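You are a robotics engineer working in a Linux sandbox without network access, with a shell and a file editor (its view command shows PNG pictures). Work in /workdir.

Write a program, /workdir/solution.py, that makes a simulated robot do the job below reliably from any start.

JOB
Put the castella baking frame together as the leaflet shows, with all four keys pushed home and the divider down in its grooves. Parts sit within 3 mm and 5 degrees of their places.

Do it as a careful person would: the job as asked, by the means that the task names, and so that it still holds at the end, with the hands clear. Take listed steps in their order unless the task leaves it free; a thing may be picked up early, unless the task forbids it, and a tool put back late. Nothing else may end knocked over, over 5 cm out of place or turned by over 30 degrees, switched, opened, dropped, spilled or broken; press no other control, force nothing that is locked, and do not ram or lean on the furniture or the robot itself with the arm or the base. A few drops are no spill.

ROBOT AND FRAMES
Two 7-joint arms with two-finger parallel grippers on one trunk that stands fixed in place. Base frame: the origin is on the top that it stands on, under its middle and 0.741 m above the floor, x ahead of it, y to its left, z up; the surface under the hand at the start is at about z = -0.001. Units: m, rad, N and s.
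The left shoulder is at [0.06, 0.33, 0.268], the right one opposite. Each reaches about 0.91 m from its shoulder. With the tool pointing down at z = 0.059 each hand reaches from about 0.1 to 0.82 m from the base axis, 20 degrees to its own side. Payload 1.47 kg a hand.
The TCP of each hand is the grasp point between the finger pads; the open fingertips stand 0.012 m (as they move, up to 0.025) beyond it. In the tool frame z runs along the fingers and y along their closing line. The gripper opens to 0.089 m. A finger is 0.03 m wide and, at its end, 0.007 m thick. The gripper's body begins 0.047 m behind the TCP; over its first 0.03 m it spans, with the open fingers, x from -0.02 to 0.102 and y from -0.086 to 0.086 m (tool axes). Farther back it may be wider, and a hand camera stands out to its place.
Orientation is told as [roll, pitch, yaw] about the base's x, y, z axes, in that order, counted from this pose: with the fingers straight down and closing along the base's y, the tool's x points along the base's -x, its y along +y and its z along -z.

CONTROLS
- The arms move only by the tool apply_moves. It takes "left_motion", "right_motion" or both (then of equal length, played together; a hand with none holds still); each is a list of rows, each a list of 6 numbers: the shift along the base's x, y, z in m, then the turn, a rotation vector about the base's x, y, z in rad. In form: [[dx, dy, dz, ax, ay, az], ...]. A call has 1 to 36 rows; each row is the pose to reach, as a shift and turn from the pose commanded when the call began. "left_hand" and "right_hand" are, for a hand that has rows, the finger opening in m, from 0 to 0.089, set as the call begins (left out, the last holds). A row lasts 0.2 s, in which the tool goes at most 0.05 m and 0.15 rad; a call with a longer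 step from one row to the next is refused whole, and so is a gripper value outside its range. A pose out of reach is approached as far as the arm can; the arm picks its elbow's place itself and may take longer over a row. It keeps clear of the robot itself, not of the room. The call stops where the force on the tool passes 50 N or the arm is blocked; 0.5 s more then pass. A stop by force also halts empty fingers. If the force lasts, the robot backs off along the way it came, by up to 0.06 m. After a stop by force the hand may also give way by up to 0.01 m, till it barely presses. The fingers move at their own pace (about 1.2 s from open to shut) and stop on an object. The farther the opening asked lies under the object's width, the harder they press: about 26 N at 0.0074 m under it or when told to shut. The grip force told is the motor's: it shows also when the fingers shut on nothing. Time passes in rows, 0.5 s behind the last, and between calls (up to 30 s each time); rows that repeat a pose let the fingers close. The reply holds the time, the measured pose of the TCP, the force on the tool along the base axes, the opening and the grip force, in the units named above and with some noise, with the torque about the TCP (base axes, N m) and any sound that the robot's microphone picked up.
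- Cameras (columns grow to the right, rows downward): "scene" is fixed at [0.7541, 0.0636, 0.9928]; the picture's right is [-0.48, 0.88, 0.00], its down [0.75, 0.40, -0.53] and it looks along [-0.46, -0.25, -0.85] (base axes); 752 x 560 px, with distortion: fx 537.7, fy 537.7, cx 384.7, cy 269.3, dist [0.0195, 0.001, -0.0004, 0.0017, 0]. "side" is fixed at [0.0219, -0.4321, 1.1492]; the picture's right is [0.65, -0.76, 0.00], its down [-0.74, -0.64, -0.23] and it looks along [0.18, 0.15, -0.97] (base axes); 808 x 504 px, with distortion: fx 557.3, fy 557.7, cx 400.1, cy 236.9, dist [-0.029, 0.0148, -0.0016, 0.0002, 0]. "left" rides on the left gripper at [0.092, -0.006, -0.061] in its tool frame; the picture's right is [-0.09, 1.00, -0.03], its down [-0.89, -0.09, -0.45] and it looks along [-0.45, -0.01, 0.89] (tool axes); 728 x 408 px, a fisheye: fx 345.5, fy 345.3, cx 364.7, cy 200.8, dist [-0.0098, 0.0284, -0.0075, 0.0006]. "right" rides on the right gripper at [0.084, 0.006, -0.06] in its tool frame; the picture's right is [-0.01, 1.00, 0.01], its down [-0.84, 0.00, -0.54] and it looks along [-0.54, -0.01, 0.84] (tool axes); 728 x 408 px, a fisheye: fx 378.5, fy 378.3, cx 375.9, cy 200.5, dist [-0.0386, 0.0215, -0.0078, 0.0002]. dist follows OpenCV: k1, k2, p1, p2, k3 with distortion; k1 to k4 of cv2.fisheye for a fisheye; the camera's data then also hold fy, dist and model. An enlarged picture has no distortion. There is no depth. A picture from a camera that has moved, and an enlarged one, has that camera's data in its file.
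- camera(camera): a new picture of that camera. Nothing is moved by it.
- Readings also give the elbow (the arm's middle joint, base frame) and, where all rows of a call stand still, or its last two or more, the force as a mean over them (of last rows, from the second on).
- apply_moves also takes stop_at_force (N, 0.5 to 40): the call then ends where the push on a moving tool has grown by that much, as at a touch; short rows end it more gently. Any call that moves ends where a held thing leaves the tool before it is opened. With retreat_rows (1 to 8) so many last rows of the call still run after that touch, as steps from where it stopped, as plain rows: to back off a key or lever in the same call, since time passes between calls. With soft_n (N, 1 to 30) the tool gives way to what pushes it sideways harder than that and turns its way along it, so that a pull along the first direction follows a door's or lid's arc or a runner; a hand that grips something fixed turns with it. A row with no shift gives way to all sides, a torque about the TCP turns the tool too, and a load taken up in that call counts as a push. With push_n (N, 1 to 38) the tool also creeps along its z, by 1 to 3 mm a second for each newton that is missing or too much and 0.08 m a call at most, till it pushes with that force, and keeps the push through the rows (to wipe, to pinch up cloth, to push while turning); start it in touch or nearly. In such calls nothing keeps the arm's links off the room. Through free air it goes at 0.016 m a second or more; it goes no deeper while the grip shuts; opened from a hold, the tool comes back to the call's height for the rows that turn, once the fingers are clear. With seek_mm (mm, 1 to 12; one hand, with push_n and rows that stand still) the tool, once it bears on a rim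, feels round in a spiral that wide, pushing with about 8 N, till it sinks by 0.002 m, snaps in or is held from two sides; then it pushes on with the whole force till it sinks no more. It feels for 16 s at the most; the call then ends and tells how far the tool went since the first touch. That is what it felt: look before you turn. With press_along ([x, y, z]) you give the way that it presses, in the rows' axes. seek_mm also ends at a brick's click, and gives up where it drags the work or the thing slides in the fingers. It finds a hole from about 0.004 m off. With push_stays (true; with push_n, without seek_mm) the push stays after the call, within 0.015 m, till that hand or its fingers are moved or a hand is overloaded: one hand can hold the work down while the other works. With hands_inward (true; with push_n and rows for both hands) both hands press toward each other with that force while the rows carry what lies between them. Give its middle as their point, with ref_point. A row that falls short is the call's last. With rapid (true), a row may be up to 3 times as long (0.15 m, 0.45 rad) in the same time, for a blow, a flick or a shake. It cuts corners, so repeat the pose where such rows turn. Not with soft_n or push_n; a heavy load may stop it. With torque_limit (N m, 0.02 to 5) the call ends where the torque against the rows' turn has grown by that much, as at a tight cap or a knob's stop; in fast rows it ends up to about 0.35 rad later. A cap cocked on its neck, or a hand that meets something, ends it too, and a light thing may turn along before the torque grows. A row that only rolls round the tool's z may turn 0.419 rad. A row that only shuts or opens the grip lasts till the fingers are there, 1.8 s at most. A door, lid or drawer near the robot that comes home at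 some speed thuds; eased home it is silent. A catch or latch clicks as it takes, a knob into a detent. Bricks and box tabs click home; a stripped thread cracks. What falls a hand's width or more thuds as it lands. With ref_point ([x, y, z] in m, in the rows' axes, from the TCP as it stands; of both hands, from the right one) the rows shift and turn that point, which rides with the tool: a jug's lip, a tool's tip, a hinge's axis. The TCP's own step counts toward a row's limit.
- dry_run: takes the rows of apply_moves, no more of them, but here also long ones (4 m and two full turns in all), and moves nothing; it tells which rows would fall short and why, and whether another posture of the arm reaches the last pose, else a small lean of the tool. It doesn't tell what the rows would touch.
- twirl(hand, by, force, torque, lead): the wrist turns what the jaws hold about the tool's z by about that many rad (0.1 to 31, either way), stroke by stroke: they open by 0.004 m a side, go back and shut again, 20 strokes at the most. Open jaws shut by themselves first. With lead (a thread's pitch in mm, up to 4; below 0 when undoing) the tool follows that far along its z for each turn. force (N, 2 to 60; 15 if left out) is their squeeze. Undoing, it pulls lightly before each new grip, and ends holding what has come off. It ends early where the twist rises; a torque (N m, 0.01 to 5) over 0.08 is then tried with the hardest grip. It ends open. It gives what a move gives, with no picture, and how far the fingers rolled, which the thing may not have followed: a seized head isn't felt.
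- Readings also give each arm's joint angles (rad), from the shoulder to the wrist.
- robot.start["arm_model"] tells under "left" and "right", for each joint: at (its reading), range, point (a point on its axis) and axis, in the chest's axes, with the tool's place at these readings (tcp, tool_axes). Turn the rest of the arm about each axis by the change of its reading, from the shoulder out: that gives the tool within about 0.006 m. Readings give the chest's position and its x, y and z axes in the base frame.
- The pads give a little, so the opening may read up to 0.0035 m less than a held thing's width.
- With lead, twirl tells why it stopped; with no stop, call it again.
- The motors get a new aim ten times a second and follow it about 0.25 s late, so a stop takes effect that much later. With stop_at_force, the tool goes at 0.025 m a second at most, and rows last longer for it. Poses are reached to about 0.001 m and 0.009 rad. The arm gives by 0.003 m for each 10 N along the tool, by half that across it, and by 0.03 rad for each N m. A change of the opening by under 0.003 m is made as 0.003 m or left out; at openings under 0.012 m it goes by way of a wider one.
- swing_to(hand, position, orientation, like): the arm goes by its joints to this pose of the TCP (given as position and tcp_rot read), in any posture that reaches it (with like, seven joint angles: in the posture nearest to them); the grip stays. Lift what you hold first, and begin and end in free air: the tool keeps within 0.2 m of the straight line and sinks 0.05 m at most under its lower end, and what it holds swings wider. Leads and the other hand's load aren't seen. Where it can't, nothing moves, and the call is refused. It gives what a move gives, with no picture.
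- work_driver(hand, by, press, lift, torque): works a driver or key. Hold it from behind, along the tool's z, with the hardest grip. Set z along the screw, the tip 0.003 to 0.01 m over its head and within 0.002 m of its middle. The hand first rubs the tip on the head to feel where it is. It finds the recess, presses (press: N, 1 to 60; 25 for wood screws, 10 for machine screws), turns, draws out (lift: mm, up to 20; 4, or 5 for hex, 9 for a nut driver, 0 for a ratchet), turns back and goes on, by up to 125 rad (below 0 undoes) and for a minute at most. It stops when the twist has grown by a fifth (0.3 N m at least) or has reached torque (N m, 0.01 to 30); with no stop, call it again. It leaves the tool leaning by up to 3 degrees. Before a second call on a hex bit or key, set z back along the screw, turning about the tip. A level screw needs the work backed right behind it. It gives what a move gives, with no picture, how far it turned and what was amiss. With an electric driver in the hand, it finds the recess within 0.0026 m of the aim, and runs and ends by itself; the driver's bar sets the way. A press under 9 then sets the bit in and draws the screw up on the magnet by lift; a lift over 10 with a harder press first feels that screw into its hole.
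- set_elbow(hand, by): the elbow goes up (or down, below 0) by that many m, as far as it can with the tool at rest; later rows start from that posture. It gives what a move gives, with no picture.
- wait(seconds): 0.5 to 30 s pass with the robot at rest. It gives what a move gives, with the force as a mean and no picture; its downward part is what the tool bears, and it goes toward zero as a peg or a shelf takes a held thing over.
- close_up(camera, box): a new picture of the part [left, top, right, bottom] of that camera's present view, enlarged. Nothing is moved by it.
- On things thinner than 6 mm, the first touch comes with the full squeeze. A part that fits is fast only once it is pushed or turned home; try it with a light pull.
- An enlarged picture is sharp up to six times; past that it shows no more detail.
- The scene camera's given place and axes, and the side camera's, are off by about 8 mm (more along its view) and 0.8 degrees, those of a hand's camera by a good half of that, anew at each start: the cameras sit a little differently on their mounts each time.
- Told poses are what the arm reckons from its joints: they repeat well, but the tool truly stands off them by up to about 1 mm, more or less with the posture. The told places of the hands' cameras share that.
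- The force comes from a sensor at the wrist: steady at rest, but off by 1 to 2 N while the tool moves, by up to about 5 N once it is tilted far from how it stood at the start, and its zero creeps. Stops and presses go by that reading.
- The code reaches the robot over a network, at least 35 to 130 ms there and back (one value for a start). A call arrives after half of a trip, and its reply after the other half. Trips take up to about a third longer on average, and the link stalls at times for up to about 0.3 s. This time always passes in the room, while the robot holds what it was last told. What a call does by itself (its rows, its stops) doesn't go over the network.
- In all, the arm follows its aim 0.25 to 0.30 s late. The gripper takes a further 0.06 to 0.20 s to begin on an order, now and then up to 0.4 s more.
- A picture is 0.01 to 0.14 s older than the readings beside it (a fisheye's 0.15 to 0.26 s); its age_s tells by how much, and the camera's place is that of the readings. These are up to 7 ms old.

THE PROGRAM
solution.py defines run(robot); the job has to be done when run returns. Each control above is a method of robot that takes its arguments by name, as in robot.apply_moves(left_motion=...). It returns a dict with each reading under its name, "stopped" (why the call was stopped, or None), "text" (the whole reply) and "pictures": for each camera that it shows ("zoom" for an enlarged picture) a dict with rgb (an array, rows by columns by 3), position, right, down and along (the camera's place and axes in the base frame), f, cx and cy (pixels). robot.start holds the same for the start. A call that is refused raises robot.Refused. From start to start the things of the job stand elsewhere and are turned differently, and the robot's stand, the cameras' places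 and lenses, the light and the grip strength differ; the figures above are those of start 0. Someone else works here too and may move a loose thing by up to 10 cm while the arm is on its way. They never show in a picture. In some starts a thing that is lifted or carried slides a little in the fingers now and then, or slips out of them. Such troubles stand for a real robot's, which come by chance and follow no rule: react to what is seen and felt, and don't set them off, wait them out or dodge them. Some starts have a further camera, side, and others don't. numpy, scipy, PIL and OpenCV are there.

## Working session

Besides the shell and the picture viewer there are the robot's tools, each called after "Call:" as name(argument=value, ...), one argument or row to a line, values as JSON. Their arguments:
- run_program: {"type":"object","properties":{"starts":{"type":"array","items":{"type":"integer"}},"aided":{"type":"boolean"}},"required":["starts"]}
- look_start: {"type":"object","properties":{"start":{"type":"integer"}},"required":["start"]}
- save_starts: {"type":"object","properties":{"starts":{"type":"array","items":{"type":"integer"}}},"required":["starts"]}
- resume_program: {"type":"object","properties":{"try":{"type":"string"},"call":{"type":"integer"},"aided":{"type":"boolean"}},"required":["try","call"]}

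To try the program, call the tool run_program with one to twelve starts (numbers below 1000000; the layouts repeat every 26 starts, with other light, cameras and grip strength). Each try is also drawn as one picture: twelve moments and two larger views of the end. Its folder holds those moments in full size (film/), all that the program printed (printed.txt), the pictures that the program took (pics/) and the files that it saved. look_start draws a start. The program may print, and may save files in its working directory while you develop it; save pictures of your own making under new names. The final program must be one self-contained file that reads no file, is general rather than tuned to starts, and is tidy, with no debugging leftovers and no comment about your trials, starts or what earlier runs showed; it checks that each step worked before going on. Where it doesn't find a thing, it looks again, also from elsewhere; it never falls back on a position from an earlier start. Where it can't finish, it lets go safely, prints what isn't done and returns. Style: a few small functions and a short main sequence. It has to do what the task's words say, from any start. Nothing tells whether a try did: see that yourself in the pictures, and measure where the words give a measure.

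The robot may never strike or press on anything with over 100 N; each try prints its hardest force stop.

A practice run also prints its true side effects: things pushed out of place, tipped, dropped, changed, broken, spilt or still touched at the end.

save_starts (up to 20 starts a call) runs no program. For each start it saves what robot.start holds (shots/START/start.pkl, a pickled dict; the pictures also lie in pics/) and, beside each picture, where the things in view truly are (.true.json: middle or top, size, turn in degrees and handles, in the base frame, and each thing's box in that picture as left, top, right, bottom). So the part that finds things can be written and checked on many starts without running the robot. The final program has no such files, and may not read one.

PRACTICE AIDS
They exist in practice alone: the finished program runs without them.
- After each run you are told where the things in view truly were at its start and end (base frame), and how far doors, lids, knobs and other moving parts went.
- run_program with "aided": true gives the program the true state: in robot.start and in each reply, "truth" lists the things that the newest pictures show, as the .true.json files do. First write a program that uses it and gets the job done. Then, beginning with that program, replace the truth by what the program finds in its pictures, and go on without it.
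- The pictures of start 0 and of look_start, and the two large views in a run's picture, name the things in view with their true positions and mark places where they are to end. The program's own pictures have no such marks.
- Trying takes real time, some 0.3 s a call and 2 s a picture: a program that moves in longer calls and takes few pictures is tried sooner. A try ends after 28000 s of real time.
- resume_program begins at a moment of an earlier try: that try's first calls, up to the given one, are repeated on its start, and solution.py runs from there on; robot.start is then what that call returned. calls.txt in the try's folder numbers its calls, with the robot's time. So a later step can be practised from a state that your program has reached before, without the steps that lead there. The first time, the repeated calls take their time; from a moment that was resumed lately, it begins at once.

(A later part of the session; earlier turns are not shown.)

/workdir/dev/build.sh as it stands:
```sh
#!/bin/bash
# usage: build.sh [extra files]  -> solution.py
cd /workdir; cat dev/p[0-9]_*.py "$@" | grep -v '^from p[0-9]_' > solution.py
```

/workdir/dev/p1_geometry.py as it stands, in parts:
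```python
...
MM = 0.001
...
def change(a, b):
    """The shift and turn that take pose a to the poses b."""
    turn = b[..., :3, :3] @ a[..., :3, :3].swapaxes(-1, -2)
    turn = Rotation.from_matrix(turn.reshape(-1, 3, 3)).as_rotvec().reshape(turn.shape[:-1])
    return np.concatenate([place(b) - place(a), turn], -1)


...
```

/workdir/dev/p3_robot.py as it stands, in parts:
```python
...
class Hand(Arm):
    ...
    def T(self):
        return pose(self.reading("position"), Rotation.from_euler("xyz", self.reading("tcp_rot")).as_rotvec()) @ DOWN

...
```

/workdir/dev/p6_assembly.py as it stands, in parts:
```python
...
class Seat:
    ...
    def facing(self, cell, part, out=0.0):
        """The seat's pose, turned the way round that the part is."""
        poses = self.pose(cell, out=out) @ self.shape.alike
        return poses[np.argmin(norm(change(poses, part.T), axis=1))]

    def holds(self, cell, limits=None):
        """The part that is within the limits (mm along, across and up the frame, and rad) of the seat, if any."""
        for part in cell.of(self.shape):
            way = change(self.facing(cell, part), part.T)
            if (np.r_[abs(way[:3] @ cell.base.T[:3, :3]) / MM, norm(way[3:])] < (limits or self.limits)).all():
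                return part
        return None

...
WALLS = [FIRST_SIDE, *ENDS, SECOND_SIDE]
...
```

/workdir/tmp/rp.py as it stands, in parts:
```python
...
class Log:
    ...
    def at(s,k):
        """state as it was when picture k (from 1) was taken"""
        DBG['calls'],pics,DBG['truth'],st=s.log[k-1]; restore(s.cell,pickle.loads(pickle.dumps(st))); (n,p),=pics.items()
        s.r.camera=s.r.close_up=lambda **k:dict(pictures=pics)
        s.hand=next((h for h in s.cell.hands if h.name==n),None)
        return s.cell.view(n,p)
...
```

```bash
cd /workdir; for f in tmp/all.sh tmp/fake.py tmp/dry.py tmp/drop.py tmp/ed.py tmp/rp.py tmp/see.py tmp/n.sh tmp/sb.sh tmp/mv.py tmp/measure.py; do echo "=== $f"; cat $f; done
```

```text
=== tmp/all.sh
export OMP_NUM_THREADS=1; P=${1:-tmp/fake.py}
python $P 0 2 4 6 8 10 12 14 16 18 20 22 24 > tmp/f1.txt 2>&1 & python $P 1 3 5 7 9 11 13 15 17 19 21 23 25 > tmp/f2.txt 2>&1; wait
cat tmp/f1.txt tmp/f2.txt | awk '!/ ok / || /False/' | cut -c1-260; echo ok: $(cat tmp/f1.txt tmp/f2.txt | grep -c ' ok ')
=== tmp/fake.py
"""kinematic stand-in: checks the planners only"""
import sys,pickle,time,subprocess,types,traceback; sys.path[:0]=['tmp']
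import numpy as np
from lay import truth
src=subprocess.run("cat dev/p[0-9]_*.py dev/dbg.py | grep -v '^from p[0-9]_'",shell=True,capture_output=True,text=True).stdout
import os
fn=f'/tmp/sol_{os.getpid()}.py'; open(fn,'w').write(src)
S=types.ModuleType('S'); exec(compile(src,fn,'exec'),S.__dict__); globals().update({k:v for k,v in S.__dict__.items() if not k.startswith('__')})
class Fake:
    class Refused(Exception): pass
    def __init__(s,n):
        s.start=pickle.load(open(f'shots/{n}/start.pkl','rb')); s.r={k:v for k,v in s.start.items() if k!='pictures'}; s.r['stopped']=None; s.n=0
    def put(s,h,T):
        s.r[h.name+'_position']=place(T).tolist(); s.r[h.name+'_tcp_rot']=Rotation.from_matrix((T@DOWN)[:3,:3]).as_euler('xyz').tolist(); s.r[h.name+'_joint angles']=h.joints(T).tolist()
    def swing_to(s,hand,position,orientation,like):
        DBG['calls']+=1
        h=[h for h in DBG['cell'].hands if h.name==hand][0]
        s.put(h,pose(np.array(position),Rotation.from_euler('xyz',orientation).as_rotvec())@DOWN); return dict(s.r)
    def wait(s,**k): return dict(s.r)
    def apply_moves(s,**k):
        DBG['calls']+=1; cell=DBG['cell']
        for h in cell.hands:
            if h.name+'_motion' in k:
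                rows=np.array(k[h.name+'_motion']); d=np.diff(np.r_[np.zeros((1,6)),rows],axis=0)
                assert len(rows)<=36 and norm(d[:,:3],axis=1).max()<=.05 and norm(d[:,3:],axis=1).max()<=.15,'refused'
                T=moved(h.aim,rows[-1,:3],rows[-1,3:]); s.put(h,T)
                if not h.reaches(T,.25): print('   !! unreachable glide',h.name,h.joints(T))
                if h.name+'_hand' in k:
                    w=k[h.name+'_hand']
                    for p in cell.parts:
                        if p.shape is not HOLDER and (abs(apply(inv(p.T)@T,PAD+.024*Z)/cell.scale-p.shape.bulk[0,3])<p.shape.bulk[0,4]).all(1).any():
                            w=max(w,2*cell.scale*p.shape.bulk[0,4,abs(p.T[:3,:3].T@axis(T,1)).argmax()]-.002)
                    s.r[h.name+'_grip_width']=w
        return dict(s.r)
def trial(n,quiet=True,tweak=None):
    DBG.update(calls=0,quiet=quiet); tr=truth(n) if n not in(6,7) else pickle.load(open(__import__('glob').glob(f'runs/01[0-3]_start{n}/log.pkl')[-1],'rb'))[2]; count={}
    def survey(cell):
        if cell.calibrated: return
        for h in cell.hands[::-1]: h.park()
        cell.scale=[max(t['size'])/.266 for t in tr if 'long' in t['name']][0]; b=[t for t in tr if 'board' in t['name']][0]; cell.level=b['foot_top_z'][1]
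        B=pose([*b['centre'][:2],cell.level],Z*np.radians(b['yaw'])); S.find_board=lambda *a:(B,np.array(b['size'][:2])/2)
        cell.find_bench([cell.view(k,p) for k,p in cell.robot.start['pictures'].items()]); S.find_board=find_board
        cell.parts=[Part(SHAPES[t['name']],pose(t['centre'],Z*np.radians(t['yaw']+(0 if 'long' in t['name'] else 90))),'frame key'!=t['name']) for t in tr if t['name'] in SHAPES]
        for p in cell.parts:
            if p.resting: p.T=cell.settled(p.shape,p.T)
        assert len(cell.parts)==10,len(cell.parts)
        if tweak: tweak(cell)
        cell.calibrated=True
    def look(hand,parts,watched=None):
        count[watched]=count.get(watched,0)+1
    def carry_(*a): count['carry']=count.get('carry',0)+1; return set_down(*a)
    S.survey,S.look,S.set_down=survey,look,carry_
    t=time.time(); S.ROUNDS=3
    import io,contextlib; out=io.StringIO() if quiet else sys.stdout
    try:
        with contextlib.redirect_stdout(out): S._run(Fake(n))
        res=out.getvalue() if quiet else ''; res='ok' if res.replace('Setback: fell.\n','')=='The frame is together.\n' else ('RECOVERED ' if 'together' in res else '')+' | '.join(dict.fromkeys(res.splitlines()[:-1]))
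    except Setback as e: res='SETBACK '+str(e)+' | '+' > '.join(f.name for f in traceback.extract_tb(e.__traceback__)[2:])
    except Exception: res=traceback.format_exc()[-900:]
    print(n,res,'calls',DBG['calls'],count,'cpu %.0f'%(time.time()-t),flush=True)
if __name__=='__main__':
    for a in sys.argv[1:]:
        if a!='-v': trial(int(a),'-v' not in sys.argv)
=== tmp/dry.py
from rp import *
import re,collections
r=R(); r.start,out=pickle.load(open('runs/020_start19/dry.pkl','rb')); c=Cell(r); L,Rr=c.hands
print(out[0][-1])
nm=['pad','pad','back','back','kn','kn','kn2','kn2','palm','body','cam','plug','wrist','fore','upper','column']
res=collections.defaultdict(list)
for aim,rows,T,A,text in out:
    m=re.search(r'\(row (\d+): ([^;]*); short by ([\d.]+) m',text)
    if not m or 'other arm' not in m[2]: res[m[2] if m else 'none'].append(0); continue
    d=rows[int(m[1])-1,:3]; P=moved(aim,d-unit(d)*float(m[3]))
    a=L.body(P,L.joints(P),.089); b=np.r_[Rr.body(T,A,.089),Rr.column]
    G=np.array([gap(a[:,None],x[None],.2) for x in b]); j,i=np.unravel_index(G.argmin(),G.shape)
    res[tuple(sorted((nm[i],nm[j])))].append(int(G.min()/MM))
for k,v in res.items(): print(k,sorted(v) if type(k) is tuple else len(v))
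=== tmp/drop.py
"""fake runs in which one part topples where it is lifted"""
from fake import *
import fake
def topple(cell,part,rng):
    others=np.concatenate([cell.bulk(p for p in cell.parts if p is not part),cell.furniture,TRUNK,*(h.column for h in cell.hands)])
    for r in np.linspace(.04,.15,400):
        if part.shape is KEY:
            T=pose(place(part.T)+rng.uniform(-r,r,3),Z*rng.uniform(0,6.3))@LYING[rng.choice([0,1,0,1,3])]
            if T[2,0]<-.5: T=T@pose(turn=np.pi*Z)
        else:
            s=rng.choice([-1,1]); T=moved(part.T@pose(-s*.044*Y,s*X*np.pi/2),rng.uniform(-1,1,3)*(r-.03),Z*rng.normal(0,r*3))
        T=cell.settled(part.shape,T)
        if gap(placed(T,part.shape.bulk,cell.scale),others)>0 and cell.on_board(place(T)[None],-.01 if part.shape is KEY else .01)[0]: return T
    return part.T
def go(n,shape,seed,quiet=True):
    rng=np.random.default_rng(seed+100*n); st=dict(k=rng.integers(4 if shape is KEY else 2 if shape is not DIVIDER else 1))
    def take_up_(part,*a):
        if part.shape is shape:
            st['k']-=1
            if st['k']==-1:
                part.T=topple(DBG['cell'],part,rng); raise Setback('fell')
        return take_up(part,*a)
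    S.take_up=take_up_; print(shape.name,seed,end=' '); trial(n,quiet)
if __name__=='__main__':
    shapes=eval(os.environ.get('SH','KEY')+',')
    for a in sys.argv[1:]:
        for sh in shapes:
            if a!='-v': go(int(a),sh,int(os.environ.get('SEED',0)),'-v' not in sys.argv)
=== tmp/ed.py
import re
def sub(f,a,b,n=1):
    s=open(f).read(); assert s.count(a)>=1,(f,a); assert n==0 or s.count(a)==n,(f,a,s.count(a)); open(f,'w').write(s.replace(a,b))
def fn(f,name,text):
    """replace a top-level def/class, or a method given as Class.method"""
    L=open(f).read().split('\n'); i=0; ind=''
    for part in name.split('.'):
        if i: ind='    '
        i=next(k for k in range(i,len(L)) if re.match(rf'{ind}(def|class) {part}\b',L[k]))
    j=i+1
    while j<len(L) and (not L[j].strip() or L[j].startswith(ind+' ')): j+=1
    while not L[j-1].strip(): j-=1
    if not text:
        while j<len(L) and not L[j].strip(): j+=1
    open(f,'w').write('\n'.join(L[:i]+(text.strip('\n').split('\n') if text else [])+L[j:]).rstrip('\n')+'\n')
P1,P2,P3,P4,P5,P6=['dev/'+n for n in('p1_geometry.py','p2_views.py','p3_robot.py','p4_vision.py','p5_handling.py','p6_assembly.py')]
=== tmp/rp.py
"""replay of logged pictures with the present code"""
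import sys,pickle,time,subprocess,types,os,glob; sys.path[:0]=['tmp']
src=subprocess.run("cat dev/p[0-9]_*.py dev/dbg.py | grep -v '^from p[0-9]_'",shell=True,capture_output=True,text=True).stdout
fn=f'/tmp/sol_{os.getpid()}.py'; open(fn,'w').write(src)
S=types.ModuleType('S'); exec(compile(src,fn,'exec'),S.__dict__); globals().update({k:v for k,v in S.__dict__.items() if not k.startswith('__')})
class R: pass
class Log:
    def __init__(s,run):
        s.r=R(); s.r.start,s.log=pickle.load(open(glob.glob(f'runs/{run}/log.pkl')[0],'rb')); s.cell=Cell(s.r)
    def at(s,k):
        """state as it was when picture k (from 1) was taken"""
        DBG['calls'],pics,DBG['truth'],st=s.log[k-1]; restore(s.cell,pickle.loads(pickle.dumps(st))); (n,p),=pics.items()
        s.r.camera=s.r.close_up=lambda **k:dict(pictures=pics)
        s.hand=next((h for h in s.cell.hands if h.name==n),None)
        return s.cell.view(n,p)
def show(cell,v,k=2,parts=None,crop=True,pad=15,dots=True):
    im=cv2.resize(v.lens['rgb'][...,::-1].copy(),None,fx=k,fy=k,interpolation=cv2.INTER_CUBIC); S=cell.solid(cell.parts); Q=[]
    for p in parts or cell.parts:
        P=apply(p.T,p.shape.points*cell.scale); q=(v.project(P[v.sees(P,S)])[0]+.5)*k-.5; Q+=list(q)
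        for x in q if dots else (): cv2.circle(im,tuple((x*16).round().astype(int)),16,(255,255,0),-1,cv2.LINE_AA,4)
    if crop and len(Q):
        a=(np.min(Q,0)-pad*k).clip(0).astype(int); b=(np.max(Q,0)+pad*k).astype(int); im=im[a[1]:b[1],a[0]:b[0]]
    return im
def sheet(ims,n=3,W=500,H=400,out='tmp/a.jpg'):
    c=np.zeros((H*((len(ims)+n-1)//n),W*n,3),np.uint8)
    for i,im in enumerate(ims):
        f=min(W/im.shape[1],H/im.shape[0]); im=cv2.resize(im,(int(im.shape[1]*f),int(im.shape[0]*f)),interpolation=cv2.INTER_AREA if f<1 else cv2.INTER_CUBIC)
        c[i//n*H:i//n*H+im.shape[0],i%n*W:i%n*W+im.shape[1]]=im
    cv2.imwrite(out,c)
=== tmp/see.py
"""usage: see.py run call[,call..] [shape|all] [zoom]  - logged pictures with the belief held when they were taken"""
from rp import *
ims=[]; L=Log(sys.argv[1]); calls=eval(sys.argv[2]+','); what=(sys.argv+['all'])[3]
for k,e in enumerate(L.log):
    if e[0] in calls:
        v=L.at(k+1); c=L.cell
        ims.append(show(c,v,2,[p for p in c.parts if what in p.shape.name] or None,crop=what!='all',pad=25))
sheet(ims,min(2,len(ims)),800,450)
=== tmp/n.sh
#!/bin/bash
# n.sh run from to [exclude-regex]
awk -v a=$2 -v b=$3 '{ if ($1 ~ /^#/) n=substr($1,2)+0; if (n>=a && n<=b) print }' /workdir/runs/$1/notes.txt | grep -v -E "${4:-relocate}" | sed -E 's/ +/ /g; s/\[ /[/g; s/moved \[0. 0. 0. 0. 0. 0.\] //' | cut -c1-170
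=== tmp/sb.sh
#!/bin/bash
# sb.sh run [lines before] : context of each setback
grep -v -E "relocate (long|short|key holder|div)" /workdir/runs/$1/notes.txt | grep -v "^Setback" | grep -B${2:-5} SETBACK | sed -E 's/ +/ /g; s/\[ /[/g; s/moved \[0. 0. 0. 0. 0. 0.\] //' | cut -c1-150
=== tmp/mv.py
"""true moves of things between logged pictures"""
import pickle,sys,numpy as np
st,log=pickle.load(open(f'runs/{sys.argv[1]}/log.pkl','rb')); last=None
for c,p,t,s in log:
    if int(sys.argv[3])<=c<=int(sys.argv[4]):
        r=[(x['centre'],x.get('yaw'),x.get('tilt')) for x in t if sys.argv[2] in x['name']]
        if r and r!=last: print(c,*p,str(r).replace(', ',' ')); last=r
=== tmp/measure.py
import sys,pickle; sys.path.insert(0,'dev')
from x_base import *
from scipy.optimize import least_squares
S=pickle.load(open('runs/004_start19/shots.pkl','rb'))
V=[s for s in S[:15]]
def loop(P): P=np.array(P,float); return [(P[i],P[(i+1)%len(P)]) for i in range(len(P))]
def prism(A,B): return loop(A)+loop(B)+[(np.array(a,float),np.array(b,float)) for a,b in zip(A,B)]
def long_(d):
    l,t,h,gw,gd,mx,mw,mh=[d[k] for k in 'l t h gw gd mx mw mh'.split()]; sg=d['sg']; mz=d['mz']
    o=[(-l,-t),(l,-t),(l,t),(gw,t),(gw,t-gd),(-gw,t-gd),(-gw,t),(-l,t)]
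    E=prism([(x,sg*y,-h) for x,y in o],[(x,sg*y,h) for x,y in o])
    for s in(1,-1):
        o=[(s*mx-mw,mz-mh),(s*mx+mw,mz-mh),(s*mx+mw,mz+mh),(s*mx-mw,mz+mh)]
        E+=prism([(x,-t,z) for x,z in o],[(x,t,z) for x,z in o])
    B=[((-gw,-t*sg,-h),(gw,sg*(t-gd),h))]
    for s in(1,-1): B+=[((s*gw,-t,-h),(s*(mx-mw),t,h)),((s*(mx+mw),-t,-h),(s*l,t,h)),((s*gw,-t,mz+mh),(s*l,t,h)),((s*gw,-t,-h),(s*l,t,mz-mh))]
    return np.array(E),np.sort(np.array(B),1)
def short_(d):
    b,t,h,e,th,cl,cy,cz,h0,h1,hw,tz=[d[k] for k in 'b ts hs e th cl cy cz h0 h1 hw tz'.split()]
    c=e-cl
    o=[(b,h),(b,tz+th),(c,tz+th),(c,tz-th),(b,tz-th),(b,-h)]; o=o+[(-x,z) for x,z in o[::-1]]
    E=prism([(x,-t,z) for x,z in o],[(x,t,z) for x,z in o]); B=[((-b,-t,-h),(b,t,h))]
    q=[(1,1),(1,-1),(-1,-1),(-1,1)]
    for s in(1,-1):
        E+=prism([(s*c,y*t,tz+z*th) for y,z in q],[(s*e,y*(t-cy),tz+z*(th-cz)) for y,z in q])[4:]
        E+=loop([(s*h0,hw,tz+th),(s*h1,hw,tz+th),(s*h1,-hw,tz+th),(s*h0,-hw,tz+th)])
        B+=[((s*b,-t,tz-th),(s*c,t,tz+th))]+[((s*b,-t+cy*k,tz-th+cz*k),(s*(c+cl*k),t-cy*k,tz+th-cz*k)) for k in(.33,.66,1)]
    return np.array(E),np.sort(np.array(B),1)
s=0.98
D=dict(l=132,t=9,h=35,gw=5.5,gd=6,mx=99,mw=9.5,mh=15.5,b=55,ts=9,hs=35,e=103,th=15,cl=4,cy=2.5,cz=2.5,h0=72.5,h1=83,hw=4.5,mz=0,tz=0)
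D={k:v*s/1000 for k,v in D.items()}; names=list(D)
x0=np.r_[list(D.values()),0.448,0.044,np.radians(78),0.432,0.247,np.radians(64),0.042,np.zeros(6),0,0,np.zeros(30),0.414,0.391,np.pi,.4,-.166,np.radians(136)]
n=len(D)
def parts(x):
    d=dict(zip(names,x),sg=1); p=x[n:]
    return [(long_(d),np.r_[p[0:2],p[6]],Rz(p[2])),(short_(d),np.r_[p[3:5],p[6]],Rz(p[5])),(long_(d),np.r_[p[-6:-4],p[6]],Rz(p[-4])),(short_(d),np.r_[p[-3:-1],p[6]],Rz(p[-1]))]
def cam(x,i):
    v=dict(V[i]); R=np.array([v['right'],v['down'],v['along']]).T; m=x[n+7:n+13]+x[n+15+6*(i//3):n+21+6*(i//3)]
    v['position']=v['position']+R@m[:3]; R=R@Rot.from_rotvec(m[3:]).as_matrix(); v['right'],v['down'],v['along']=R.T
    v['cx']+=x[n+13]*1000; v['cy']+=x[n+14]*1000
    return v
def world(x): return np.concatenate([E@R.T+c for (E,B),c,R in parts(x)])
def match(x,rng,use):
    W=world(x); PP=parts(x); out=[]
    for i in use:
        v=cam(x,i); z='model' not in v
        im=cv2.GaussianBlur(v['rgb'].astype(np.float32),(0,0),1.0 if z else .6); H,Wd=im.shape[:2]
        L=np.linalg.norm(W[:,1]-W[:,0],axis=1); k=np.maximum(2,(L/(.0015 if z else .004)).astype(int))
        ei=np.repeat(np.arange(len(W)),k); f=np.concatenate([(np.arange(j)+1)/(j+1) for j in k])
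        P=W[ei,0]+(W[ei,1]-W[ei,0])*f[:,None]; ok=np.ones(len(P),bool)
        for (E,B),c,R in PP:
            o=(P-c)@R; dd=(v['position']-P)@R; dd/=np.linalg.norm(dd,axis=1)[:,None]
            for b in B:
                t0=(b[0]+1e-5-o)/dd;t1=(b[1]-1e-5-o)/dd
                ok&=~(np.minimum(t0,t1).max(1).clip(0)<np.maximum(t0,t1).min(1))
        u=proj(v,P); t=proj(v,P+(W[ei,1]-W[ei,0])/L[ei,None]*1e-4)-u; t/=np.linalg.norm(t,axis=1)[:,None]; nn=np.c_[-t[:,1],t[:,0]]
        ok&=(u>8).all(1)&(u<[Wd-8,H-8 if z else H-150]).all(1)&((P-v['position'])@v['along']>0.02)
        ei,f,u,nn=ei[ok],f[ok],u[ok],nn[ok]
        if not len(ei): continue
        r=rng*(2.5 if z else 1); o=np.arange(-r-1,r+1.01,.5); g=(u[:,None]+o[None,:,None]*nn[:,None]).astype(np.float32)
        pr=cv2.remap(im,g[...,0],g[...,1],cv2.INTER_CUBIC); G=np.linalg.norm(pr[:,2:]-pr[:,:-2],axis=2); o=o[1:-1]
        pk=(G[:,1:-1]>=G[:,2:])&(G[:,1:-1]>=G[:,:-2]); sc=pk*G[:,1:-1]*np.exp(-(o[1:-1]/r)**2); j=sc.argmax(1)+1; a=np.arange(len(j))
        off=o[j]+.25*(G[a,j-1]-G[a,j+1])/(G[a,j-1]-2*G[a,j]+G[a,j+1]-1e-9); ok=sc.max(1)>(4 if z else 8)
        out.append((i,ei[ok],f[ok],(u+off[:,None]*nn)[ok],nn[ok],z))
    return out
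x=x0.copy()
nat=[0,3,6,9,12]
for it,(rng,use,dims) in enumerate([(14,nat,0),(10,nat,0),(6,nat,0),(4,nat,0),(4,nat,1),(3,nat,1),(5,range(15),1),(4,range(15),1),(3,range(15),1),(2,range(15),1),(1.5,range(15),1)]):
    M=match(x,rng,use)
    sig=np.r_[np.full(n,.003 if dims else 1e-6),np.full(7,.02),np.full(3,.01),np.full(3,.02),1e-3 if it>5 else 1e-6,1e-3 if it>5 else 1e-6,np.tile([4e-4]*3+[1e-3]*3,5)*.3,np.full(6,.02)]
    def res(y):
        W=world(y); r=[(y-x0)/sig*.3]
        for i,ei,f,q,nn,z in M: r.append(((proj(cam(y,i),W[ei,0]+(W[ei,1]-W[ei,0])*f[:,None])-q)*nn).sum(1))
        return np.concatenate(r)
    o=least_squares(res,x,loss='cauchy',f_scale=rng/3,x_scale='jac',max_nfev=12); x=o.x
    print(it,len(o.fun),np.median(abs(o.fun)))
print({k:round(v*1000,2) for k,v in zip(names,x.tolist())}); sc=x[0]/.132
print({k:round(v*1000/sc,2) for k,v in zip(names,x.tolist())})
print(x[n:n+7],x[n+7:n+13],x[n+13:n+15]*1000); print(x[n+15:n+45].reshape(5,6)*1000)
ims=[]
for i,ei,f,q,nn,z in M:
    if i in(1,4,7,11,13,14):
        im=V[i]['rgb'][...,::-1].copy(); W=world(x)
        for p in proj(cam(x,i),W[ei,0]+(W[ei,1]-W[ei,0])*f[:,None]): cv2.circle(im,tuple(np.round(p).astype(int)),2,(255,0,0),-1)
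        ims.append(cv2.resize(im,(450,450),interpolation=cv2.INTER_AREA))
cv2.imwrite('tmp/a.jpg',np.vstack([np.hstack(ims[:3]),np.hstack(ims[3:])]))
```

```bash
cd /workdir; dev/build.sh dev/dbg.py; for s in 7 8 9 10 11; do echo "== $s"; grep -E "SETBACK|^Setback" runs/018_start$s/notes.txt | paste - - | cut -c1-230; done
```

```text
== 7
#209 SETBACK insert_keys lower_into look	Setback: a key is not where it was.
#251 SETBACK insert_keys fetch lift hand_over travel swing order	Setback: a move of the right hand was refused (it found no way there; nothing moved).
#390 SETBACK insert_keys lower_into look	Setback: a key is not where it was.
#428 SETBACK insert_keys lower_into look	Setback: a key is not where it was.
#487 SETBACK insert_keys fetch	Setback: there is no way to get the key to its place.
#513 SETBACK insert_keys fetch	Setback: there is no way to get the key to its place.
#537 SETBACK insert_keys fetch	Setback: there is no way to get the key to its place.
#560 SETBACK insert_keys fetch	Setback: there is no way to get the key to its place.
#583 SETBACK insert_keys fetch	Setback: there is no way to get the key to its place.
== 8
#84 SETBACK join set_down travel glide order check_load	Setback: a short end slipped out of the left hand.
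#151 SETBACK join fetch lift take_up take look	Setback: a key is not where it was.
#182 SETBACK join set_down travel swing order check_load	Setback: a short end slipped out of the left hand.
#229 SETBACK join set_down travel swing order check_load	Setback: a short end slipped out of the left hand.
#350 SETBACK join slide_home	Setback: the long side did not go home.
#409 SETBACK insert_keys lower_into travel swing order check_load	Setback: a key slipped out of the left hand.
#410 SETBACK survey overview scan aim_camera travel	Setback: the left hand did not arrive (None).
#444 SETBACK survey take_stock	Setback: a key is nowhere to be seen.
#479 SETBACK survey take_stock	Setback: a key is nowhere to be seen.
== 9
#154 SETBACK join set_down travel glide order check_load	Setback: a long side slipped out of the right hand.
#260 SETBACK insert_keys lower_into look	Setback: a key is not where it was.
#304 SETBACK insert_keys lower_into look	Setback: a key is not where it was.
#346 SETBACK insert_keys lower_into travel swing order	Setback: a move of the right hand was refused (it found no way there; nothing moved).
#385 SETBACK insert_keys lower_into travel swing order	Setback: a move of the right hand was refused (it found no way there; nothing moved).
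#424 SETBACK insert_keys fetch lift take_up take	Setback: the fingers did not close on the key.
#518 SETBACK insert_keys fetch	Setback: there is no way to get the key to its place.
#542 SETBACK insert_keys fetch	Setback: there is no way to get the key to its place.
#563 SETBACK insert_keys fetch	Setback: there is no way to get the key to its place.
== 10
#198 SETBACK insert_keys lower_into look	Setback: a key is not where it was.
#241 SETBACK insert_keys lower_into look	Setback: a key is not where it was.
#311 SETBACK insert_keys fetch lift take_up take travel	Setback: the left hand did not arrive (None).
#347 SETBACK insert_keys lower_into look	Setback: a key is not where it was.
#421 SETBACK insert_keys lower_into look	Setback: a key is not where it was.
#475 SETBACK insert_keys lower_into travel swing order	Setback: a move of the right hand was refused (it found no way there; nothing moved).
#514 SETBACK insert_keys fetch lift hand_over travel swing order	Setback: a move of the right hand was refused (it found no way there; nothing moved).
#552 SETBACK insert_keys fetch lift hand_over travel swing order	Setback: a move of the right hand was refused (it found no way there; nothing moved).
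#589 SETBACK insert_keys fetch lift hand_over travel swing order	Setback: a move of the right hand was refused (it found no way there; nothing moved).
== 11
#232 SETBACK insert_keys fetch lift take_up take travel	Setback: the left hand did not arrive (None).
#271 SETBACK insert_keys lower_into look	Setback: a key is not where it was.
#315 SETBACK insert_keys lower_into look	Setback: a key is not where it was.
#384 SETBACK insert_keys fetch	Setback: there is no way to get the key to its place.
#410 SETBACK insert_keys fetch	Setback: there is no way to get the key to its place.
#433 SETBACK insert_keys fetch	Setback: there is no way to get the key to its place.
#457 SETBACK insert_keys fetch	Setback: there is no way to get the key to its place.
#480 SETBACK insert_keys fetch	Setback: there is no way to get the key to its place.
#503 SETBACK insert_keys fetch	Setback: there is no way to get the key to its place.
```

```bash
cd /workdir; bash tmp/n.sh 018_start8 290 420 'relocate|^#[0-9]+ +(key|divider)'
```

```text
#292 grip long side 0.0192 0.019 [0.3 -0.1 0.4]
#294 look right 1 pic 85 view [0. 0. 0. 0. 0. 0.]
#294 short end moved [0.5 -0.6 0. 0. 0. -0.5] sup 0.96/77 err [0.4 -0. 0.1 0.1 180. ]
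#297 grip short end 0.0192 0.019 [0. -0.1 -0.4]
#298 slid False [0.33 0.05 -0.03 -2.96 0.47 0.27] [-0.1 -0.2 -0.2] [0.1 0. 0.1]
#299 slid False [0.28 0.34 -0.13 -4.94 0.78 0.27] [-0.2 -0.4 -0.3] [0.4 -0.1 0.3]
#300 slid False [-0.2 -0.26 -0.23 -4.94 0.79 -1.73] [0.4 -0.6 0. ] [-0.2 0. 0.3]
#308 look right 1 pic 86 view [0. 0. 0. 0. 0. 0.]
#308 long side moved [0.6 0. 0. 0. 0. 1.9] sup 0.93/142 err [-0.1 -0.1 0.1 -0. 0. ]
#308 short end moved [0.8 -0.3 0. 0. 0. -0.7] sup 0.96/166 err [0.3 -0.4 0.1 0.5 0. ]
#308 short end moved [0. -0.6 0. 0. 0. -3.8] sup 0.95/120 err [-0.1 -0.7 0.1 -0.3 180. ]
#308 lift long side right 3 0.037 [0.04 0. 0.02] [-0.52 0. -0.85]
#310 look right 1 pic 87 view [0. 0. 0. 0. 0. 0.]
#310 long side moved [-0.1 -0.5 0. 0. 0. 1.5] sup 1.00/54 err [-0. -0.2 0.1 -0.4 0. ]
#313 grip long side 0.0192 0.019 [0.3 0.3 0.2]
#317 look right 1 pic 88 view [0. 0. 0. 0. 0. 0.]
#317 long side moved [-0.5 0.2 0.3 -3.7 -16.3 1. ] sup 1.00/32 err [0.5 -0.4 0.6 -0.2 0. ]
#319 set down [0.43 0.52 0.32 2.06 -7.13 -1.11]
#321 joint right 5.86 [-0.05 0. 0.03] [0. 0. -1.] [0. 0. 0.03] [0. 0. -1.]
#325 look left 1 pic 89 view [0. 0. 0. 0. 0. 0.]
#325 long side moved [-0.5 0.2 0. 0. 0. -1.5] sup 0.91/144 err [-0.6 0.1 0.1 -0.1 0. ]
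#325 long side moved [1. -0.4 0. 0. 0. 2.9] sup 0.93/202 err [0.1 -0.2 0.1 0.1 0. ]
#325 short end moved [0.1 0.2 0. 0. 0. 0.9] sup 0.94/162 err [0.4 -0.3 0.1 0.5 0. ]
#325 short end moved [-0.2 -0.1 0. 0. 0. 3. ] sup 0.87/118 err [-0.4 -0.8 0.1 -0.2 180. ]
#325 tips [-5.4 0.04] [52.88 52.14]
#327 look left 1 pic 90 view [0. 0. 0. 0. 0. 0.]
#327 long side moved [-0.5 0.7 0. 0. 0. 2.8] sup 0.98/75 err [-1.1 0.8 0.1 0. 0. ]
#330 grip long side 0.0192 0.019 [0.2 -0.5 0.7]
#333 look right 1 pic 91 view [0. 0. 0. 0. 0. 0.]
#333 long side moved [-0.5 -0.1 0. 0. 0. -1.9] sup 1.00/68 err [-0.4 -0.3 0.1 0. 0. ]
#336 grip long side 0.0192 0.019 [-0.6 -0.4 0.1]
#337 slid False [0.37 -0.15 -0.13 -2.73 2.35 -0.81] [-0.5 -0.4 0. ] [0.6 -0.3 0.1]
#338 slid False [-0.34 0.17 -0.13 -4.78 2.48 0.45] [-0.8 -0.4 -0.2] [0.5 -0.3 0.4]
#339 slid False [-0.37 0.01 -0.43 -4.98 0.49 0.45] [0. -0.3 0.1] [0.9 -0.4 0.4]
#340 slid False [-0.37 -0.13 -0.53 -1.98 0.31 -2.58] [-0.2 -0.7 0.2] [0.7 -0.3 0.4]
#341 slid False [-0.25 -0.17 -0.43 -3.95 0.63 5.43] [-0.2 -0.5 0. ] [0.8 -0.6 0.5]
#342 slid False [-0.27 -0.67 -0.23 -2.96 0.48 0.43] [-1.3 -2. 1.3] [-0.1 0.2 0.5]
#350 look right 1 pic 92 view [0. 0. 0. 0. 0. 0.]
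#350 long side moved [1. -0.7 0. 0. 0. -0.8] sup 0.94/139 err [-0.2 -0.4 0.1 -0.2 0. ]
#350 long side moved [-1. -0.4 0. 0. 0. 0.6] sup 0.91/126 err [-0.4 -0.7 0.1 -0.2 0. ]
#350 short end moved [-2.6 2.4 0. 0. 0. -34.1] sup 0.80/146 err [-0.2 0.1 0.1 -0.4 0. ]
#350 short end moved [0. 1.6 0. 0. 0. -9.8] sup 0.81/121 err [-0.3 -0.3 0.1 0.3 180. ]
#350 SETBACK join slide_home
Setback: the long side did not go home.
#375 look left 10 pic 102 view [0.01 -0.04 -0.06 -0.31 0.13 0.04]
#375 long side sup 0.87/649 err [-0.5 -0.2 0.1 -0.2 0. ]
#375 long side sup 0.85/668 err [-0.5 -0.6 0.1 -0.2 0. ]
#375 short end sup 0.81/574 err [-0.3 -0. 0.1 -0.4 0. ]
#375 short end sup 0.75/503 err [-0.9 -0.4 0.1 0.4 180. ]
#375 joint right 5.63 [-0.05 0. 0.03] [0. 0. -1.] [0. 0. 0.03] [0. 0. -1.]
#378 look left 1 pic 103 view [0. 0. 0. 0. 0. 0.]
#378 long side moved [0.3 0.4 0. 0. 0. 1.6] sup 0.95/145 err [-0.2 0.2 0.1 -0.1 0. ]
#378 long side moved [0.3 0.4 0. 0. 0. 2.6] sup 0.88/127 err [-0.1 -0.2 0.1 -0. 0. ]
#378 short end moved [0.2 0.8 0. 0. 0. 1.4] sup 0.75/145 err [-0.1 0.8 0.1 -0.3 0. ]
#378 short end moved [0.4 0.5 0. 0. 0. -1. ] sup 0.79/113 err [-0.5 0.1 0.1 0.4 180. ]
#380 look left 1 pic 104 view [0. 0. 0. 0. 0. 0.]
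#380 long side moved [-0.5 -0.1 0. 0. 0. -0.9] sup 0.98/75 err [-0.7 0.1 0.1 -0.1 0. ]
#383 grip long side 0.0192 0.019 [0.4 -0.6 0.3]
#385 look right 1 pic 105 view [0. 0. 0. 0. 0. 0.]
#385 long side moved [0.5 -0.7 0. 0. 0. -0.7] sup 0.99/68 err [0.4 0.1 0.1 -0.1 0. ]
#388 grip long side 0.0192 0.019 [-0.3 -0.2 -0.5]
#389 slid False [-0.43 -0.38 -0.23 -2.64 2.46 -3.08] [-1.2 -0.2 0.2] [0.1 -0.4 0.1]
#390 slid False [-0.33 -0.38 -0.23 -2.64 2.46 -5.08] [-0.9 -0.3 -0.1] [-0.2 -0.5 0.3]
#391 slid False [-0.25 -0.98 -0.33 -2.64 2.46 -3.08] [-1.7 -2.4 0.5] [0.6 0.7 0. ]
#399 look right 1 pic 106 view [0. 0. 0. 0. 0. 0.]
#399 long side moved [-0.1 -0.7 0. 0. 0. 0.4] sup 0.93/137 err [-1. -0.4 0.1 -0.1 0. ]
#399 long side moved [-1. -0.7 0. 0. 0. 5.4] sup 0.89/128 err [-1.2 -0. 0.1 -0. 0. ]
#399 short end moved [0. -0.6 0. 0. 0. 4.3] sup 0.79/146 err [-1.1 0.2 0.1 -0. 0. ]
#399 short end moved [0.3 -0.6 0. 0. 0. 8.3] sup 0.81/115 err [-0.2 -0.5 0.1 -0.2 180. ]
#399 lift key left 1.72 0.0327 [0. 0. 0.05] [0. 0. -1.]
#404 look left 1 pic 107 view [0. 0. 0. 0. 0. 0.]
#407 grip key 0.0147 0.0147 [0. -0.4 0.5]
#409 STOP swing_to stopped (left hand): the held thing left the tool; the commanded pose is now the measured one
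#409 SOUND heard: thud
#409 SETBACK insert_keys lower_into travel swing order check_load
Setback: a key slipped out of the left hand.
#410 SETBACK survey overview scan aim_camera travel
Setback: the left hand did not arrive (None).
```

```bash
cd /workdir; sed -n 405,413p runs/018_start8/calls.txt | cut -c1-400; ls runs/018_start8 | head -20; cat > tmp/e.py <<'E'
from rp import *
L=Log('018_start8')
for k in (93,103,107):
    L.at(k); c=L.cell
    for seat in WALLS:
        p=seat.holds(c,(9,9,9,.3)); way=change(seat.facing(c,p),p.T); print(k,seat.shape.name,way[:3]@c.base.T[:3,:3]/MM,way[5])
E
cd tmp; cd ..; PYTHONPATH=$PYTHONPATH:tmp python tmp/e.py
```

```text
405 765.8 s apply_moves
406 768.0 s apply_moves
407 769.5 s apply_moves
408 771.2 s apply_moves
409 774.4 s swing_to
410 775.5 s apply_moves
411 777.3 s swing_to
412 777.6 s camera
413 780.2 s swing_to
calls.txt
film
film.png
log.pkl
notes.txt
pics
printed.txt
solution.py
93 long side [0. 0. 0.] 0.0
93 short end [1.19 0.28 0.  ] -0.0036750823772745047
93 short end [0.42 0.24 0.  ] -0.008932153517907737
93 long side [1.66 0.46 0.  ] 0.0008462389763266684
103 long side [0. 0. 0.] 0.0
103 short end [0.88 0.6  0.  ] -0.0029003040879193643
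103 short end [0.53 0.56 0.  ] -0.006779583008779555
103 long side [1.33 0.57 0.  ] 4.881078704148689e-05
107 long side [0. 0. 0.] 0.0
107 short end [0.41 0.29 0.  ] 0.0010699494131535337
107 short end [-0.38  0.09  0.  ] -0.0012015793954457535
107 long side [-0.14  0.47  0.  ] 0.0014590556161261357
```

```bash
cd /workdir; python tmp/dry.py | cut -c1-260; bash tmp/n.sh 018_start10 300 311 | tail -5;  bash tmp/n.sh 018_start11 222 232 | tail -5; sed -n 306,311p runs/018_start10/calls.txt;  sed -n 227,232p runs/018_start11/calls.txt
```

```text
left hand would fall short: row 23, 24, 25, 26, 27, 28, 29, 30, 31, 32, 33, 34, 35, 36 (row 23: the arm would meet the other arm; short by 0.009 m and 0.0 rad; no clear posture reaches the last pose from here)
('cam', 'upper') [-5, 0, 1, 2, 4, 6, 9, 9, 9, 13, 14, 15, 18, 19, 21, 24, 26, 32, 33]
('upper', 'wrist') [-18, -3]
('kn2', 'upper') [0, 11, 13, 16, 18, 18, 19, 19, 23, 34]
('plug', 'upper') [3, 4, 7, 9, 9, 10, 11, 13, 15]
('wrist', 'wrist') [-43, -42, -42, -42, -41, -39, -39, -39, -37, -37, -37, -37, -36, -35, -34, -33, -32, -32, -28, -28, -26, -25, -23, -21]
('cam', 'kn2') [-34]
none 114
joint 7 at its end (1 is at the shoulder) 3
('body', 'cam') [-56, -56, -55, -51, -49, -44, -42, -38, -37, -37]
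('body', 'wrist') [-34]
('body', 'palm') [-50]
('body', 'body') [-32, -20]
('body', 'plug') [-48, -31, -30]
('cam', 'palm') [-35]
#306 key moved [-0.1 0.1 -0.3 6.2 -2.9 3.3] sup 0.92/125 err [-0.3 0.8 -1.3 -0.2 0. ]
#306 seated [0.3 -0.29 -0.27 6.15 -2.87 5.19]
#306 lift key left 2.31 0.0404 [0. 0. 0.05] [0. 0. -1.]
#311 SETBACK insert_keys fetch lift take_up take travel
Setback: the left hand did not arrive (None).
#228 key moved [0.1 -1.5 0.3 5.2 0.7 0.3] sup 0.80/141 err [-0.2 -0.1 -0.6 -0.3 0. ]
#228 seated [-0.26 -0.51 0.26 5.17 0.72 -0.02]
#228 lift key left 1.67 0.0323 [0. 0. 0.05] [0. 0. -1.]
#232 SETBACK insert_keys fetch lift take_up take travel
Setback: the left hand did not arrive (None).
306 555.6 s camera
307 570.5 s swing_to
308 571.6 s apply_moves
309 573.8 s apply_moves
310 579.0 s swing_to
311 581.1 s apply_moves
227 398.2 s camera
228 398.3 s camera
229 402.0 s swing_to
230 404.8 s apply_moves
231 408.8 s swing_to
232 410.6 s apply_moves
```

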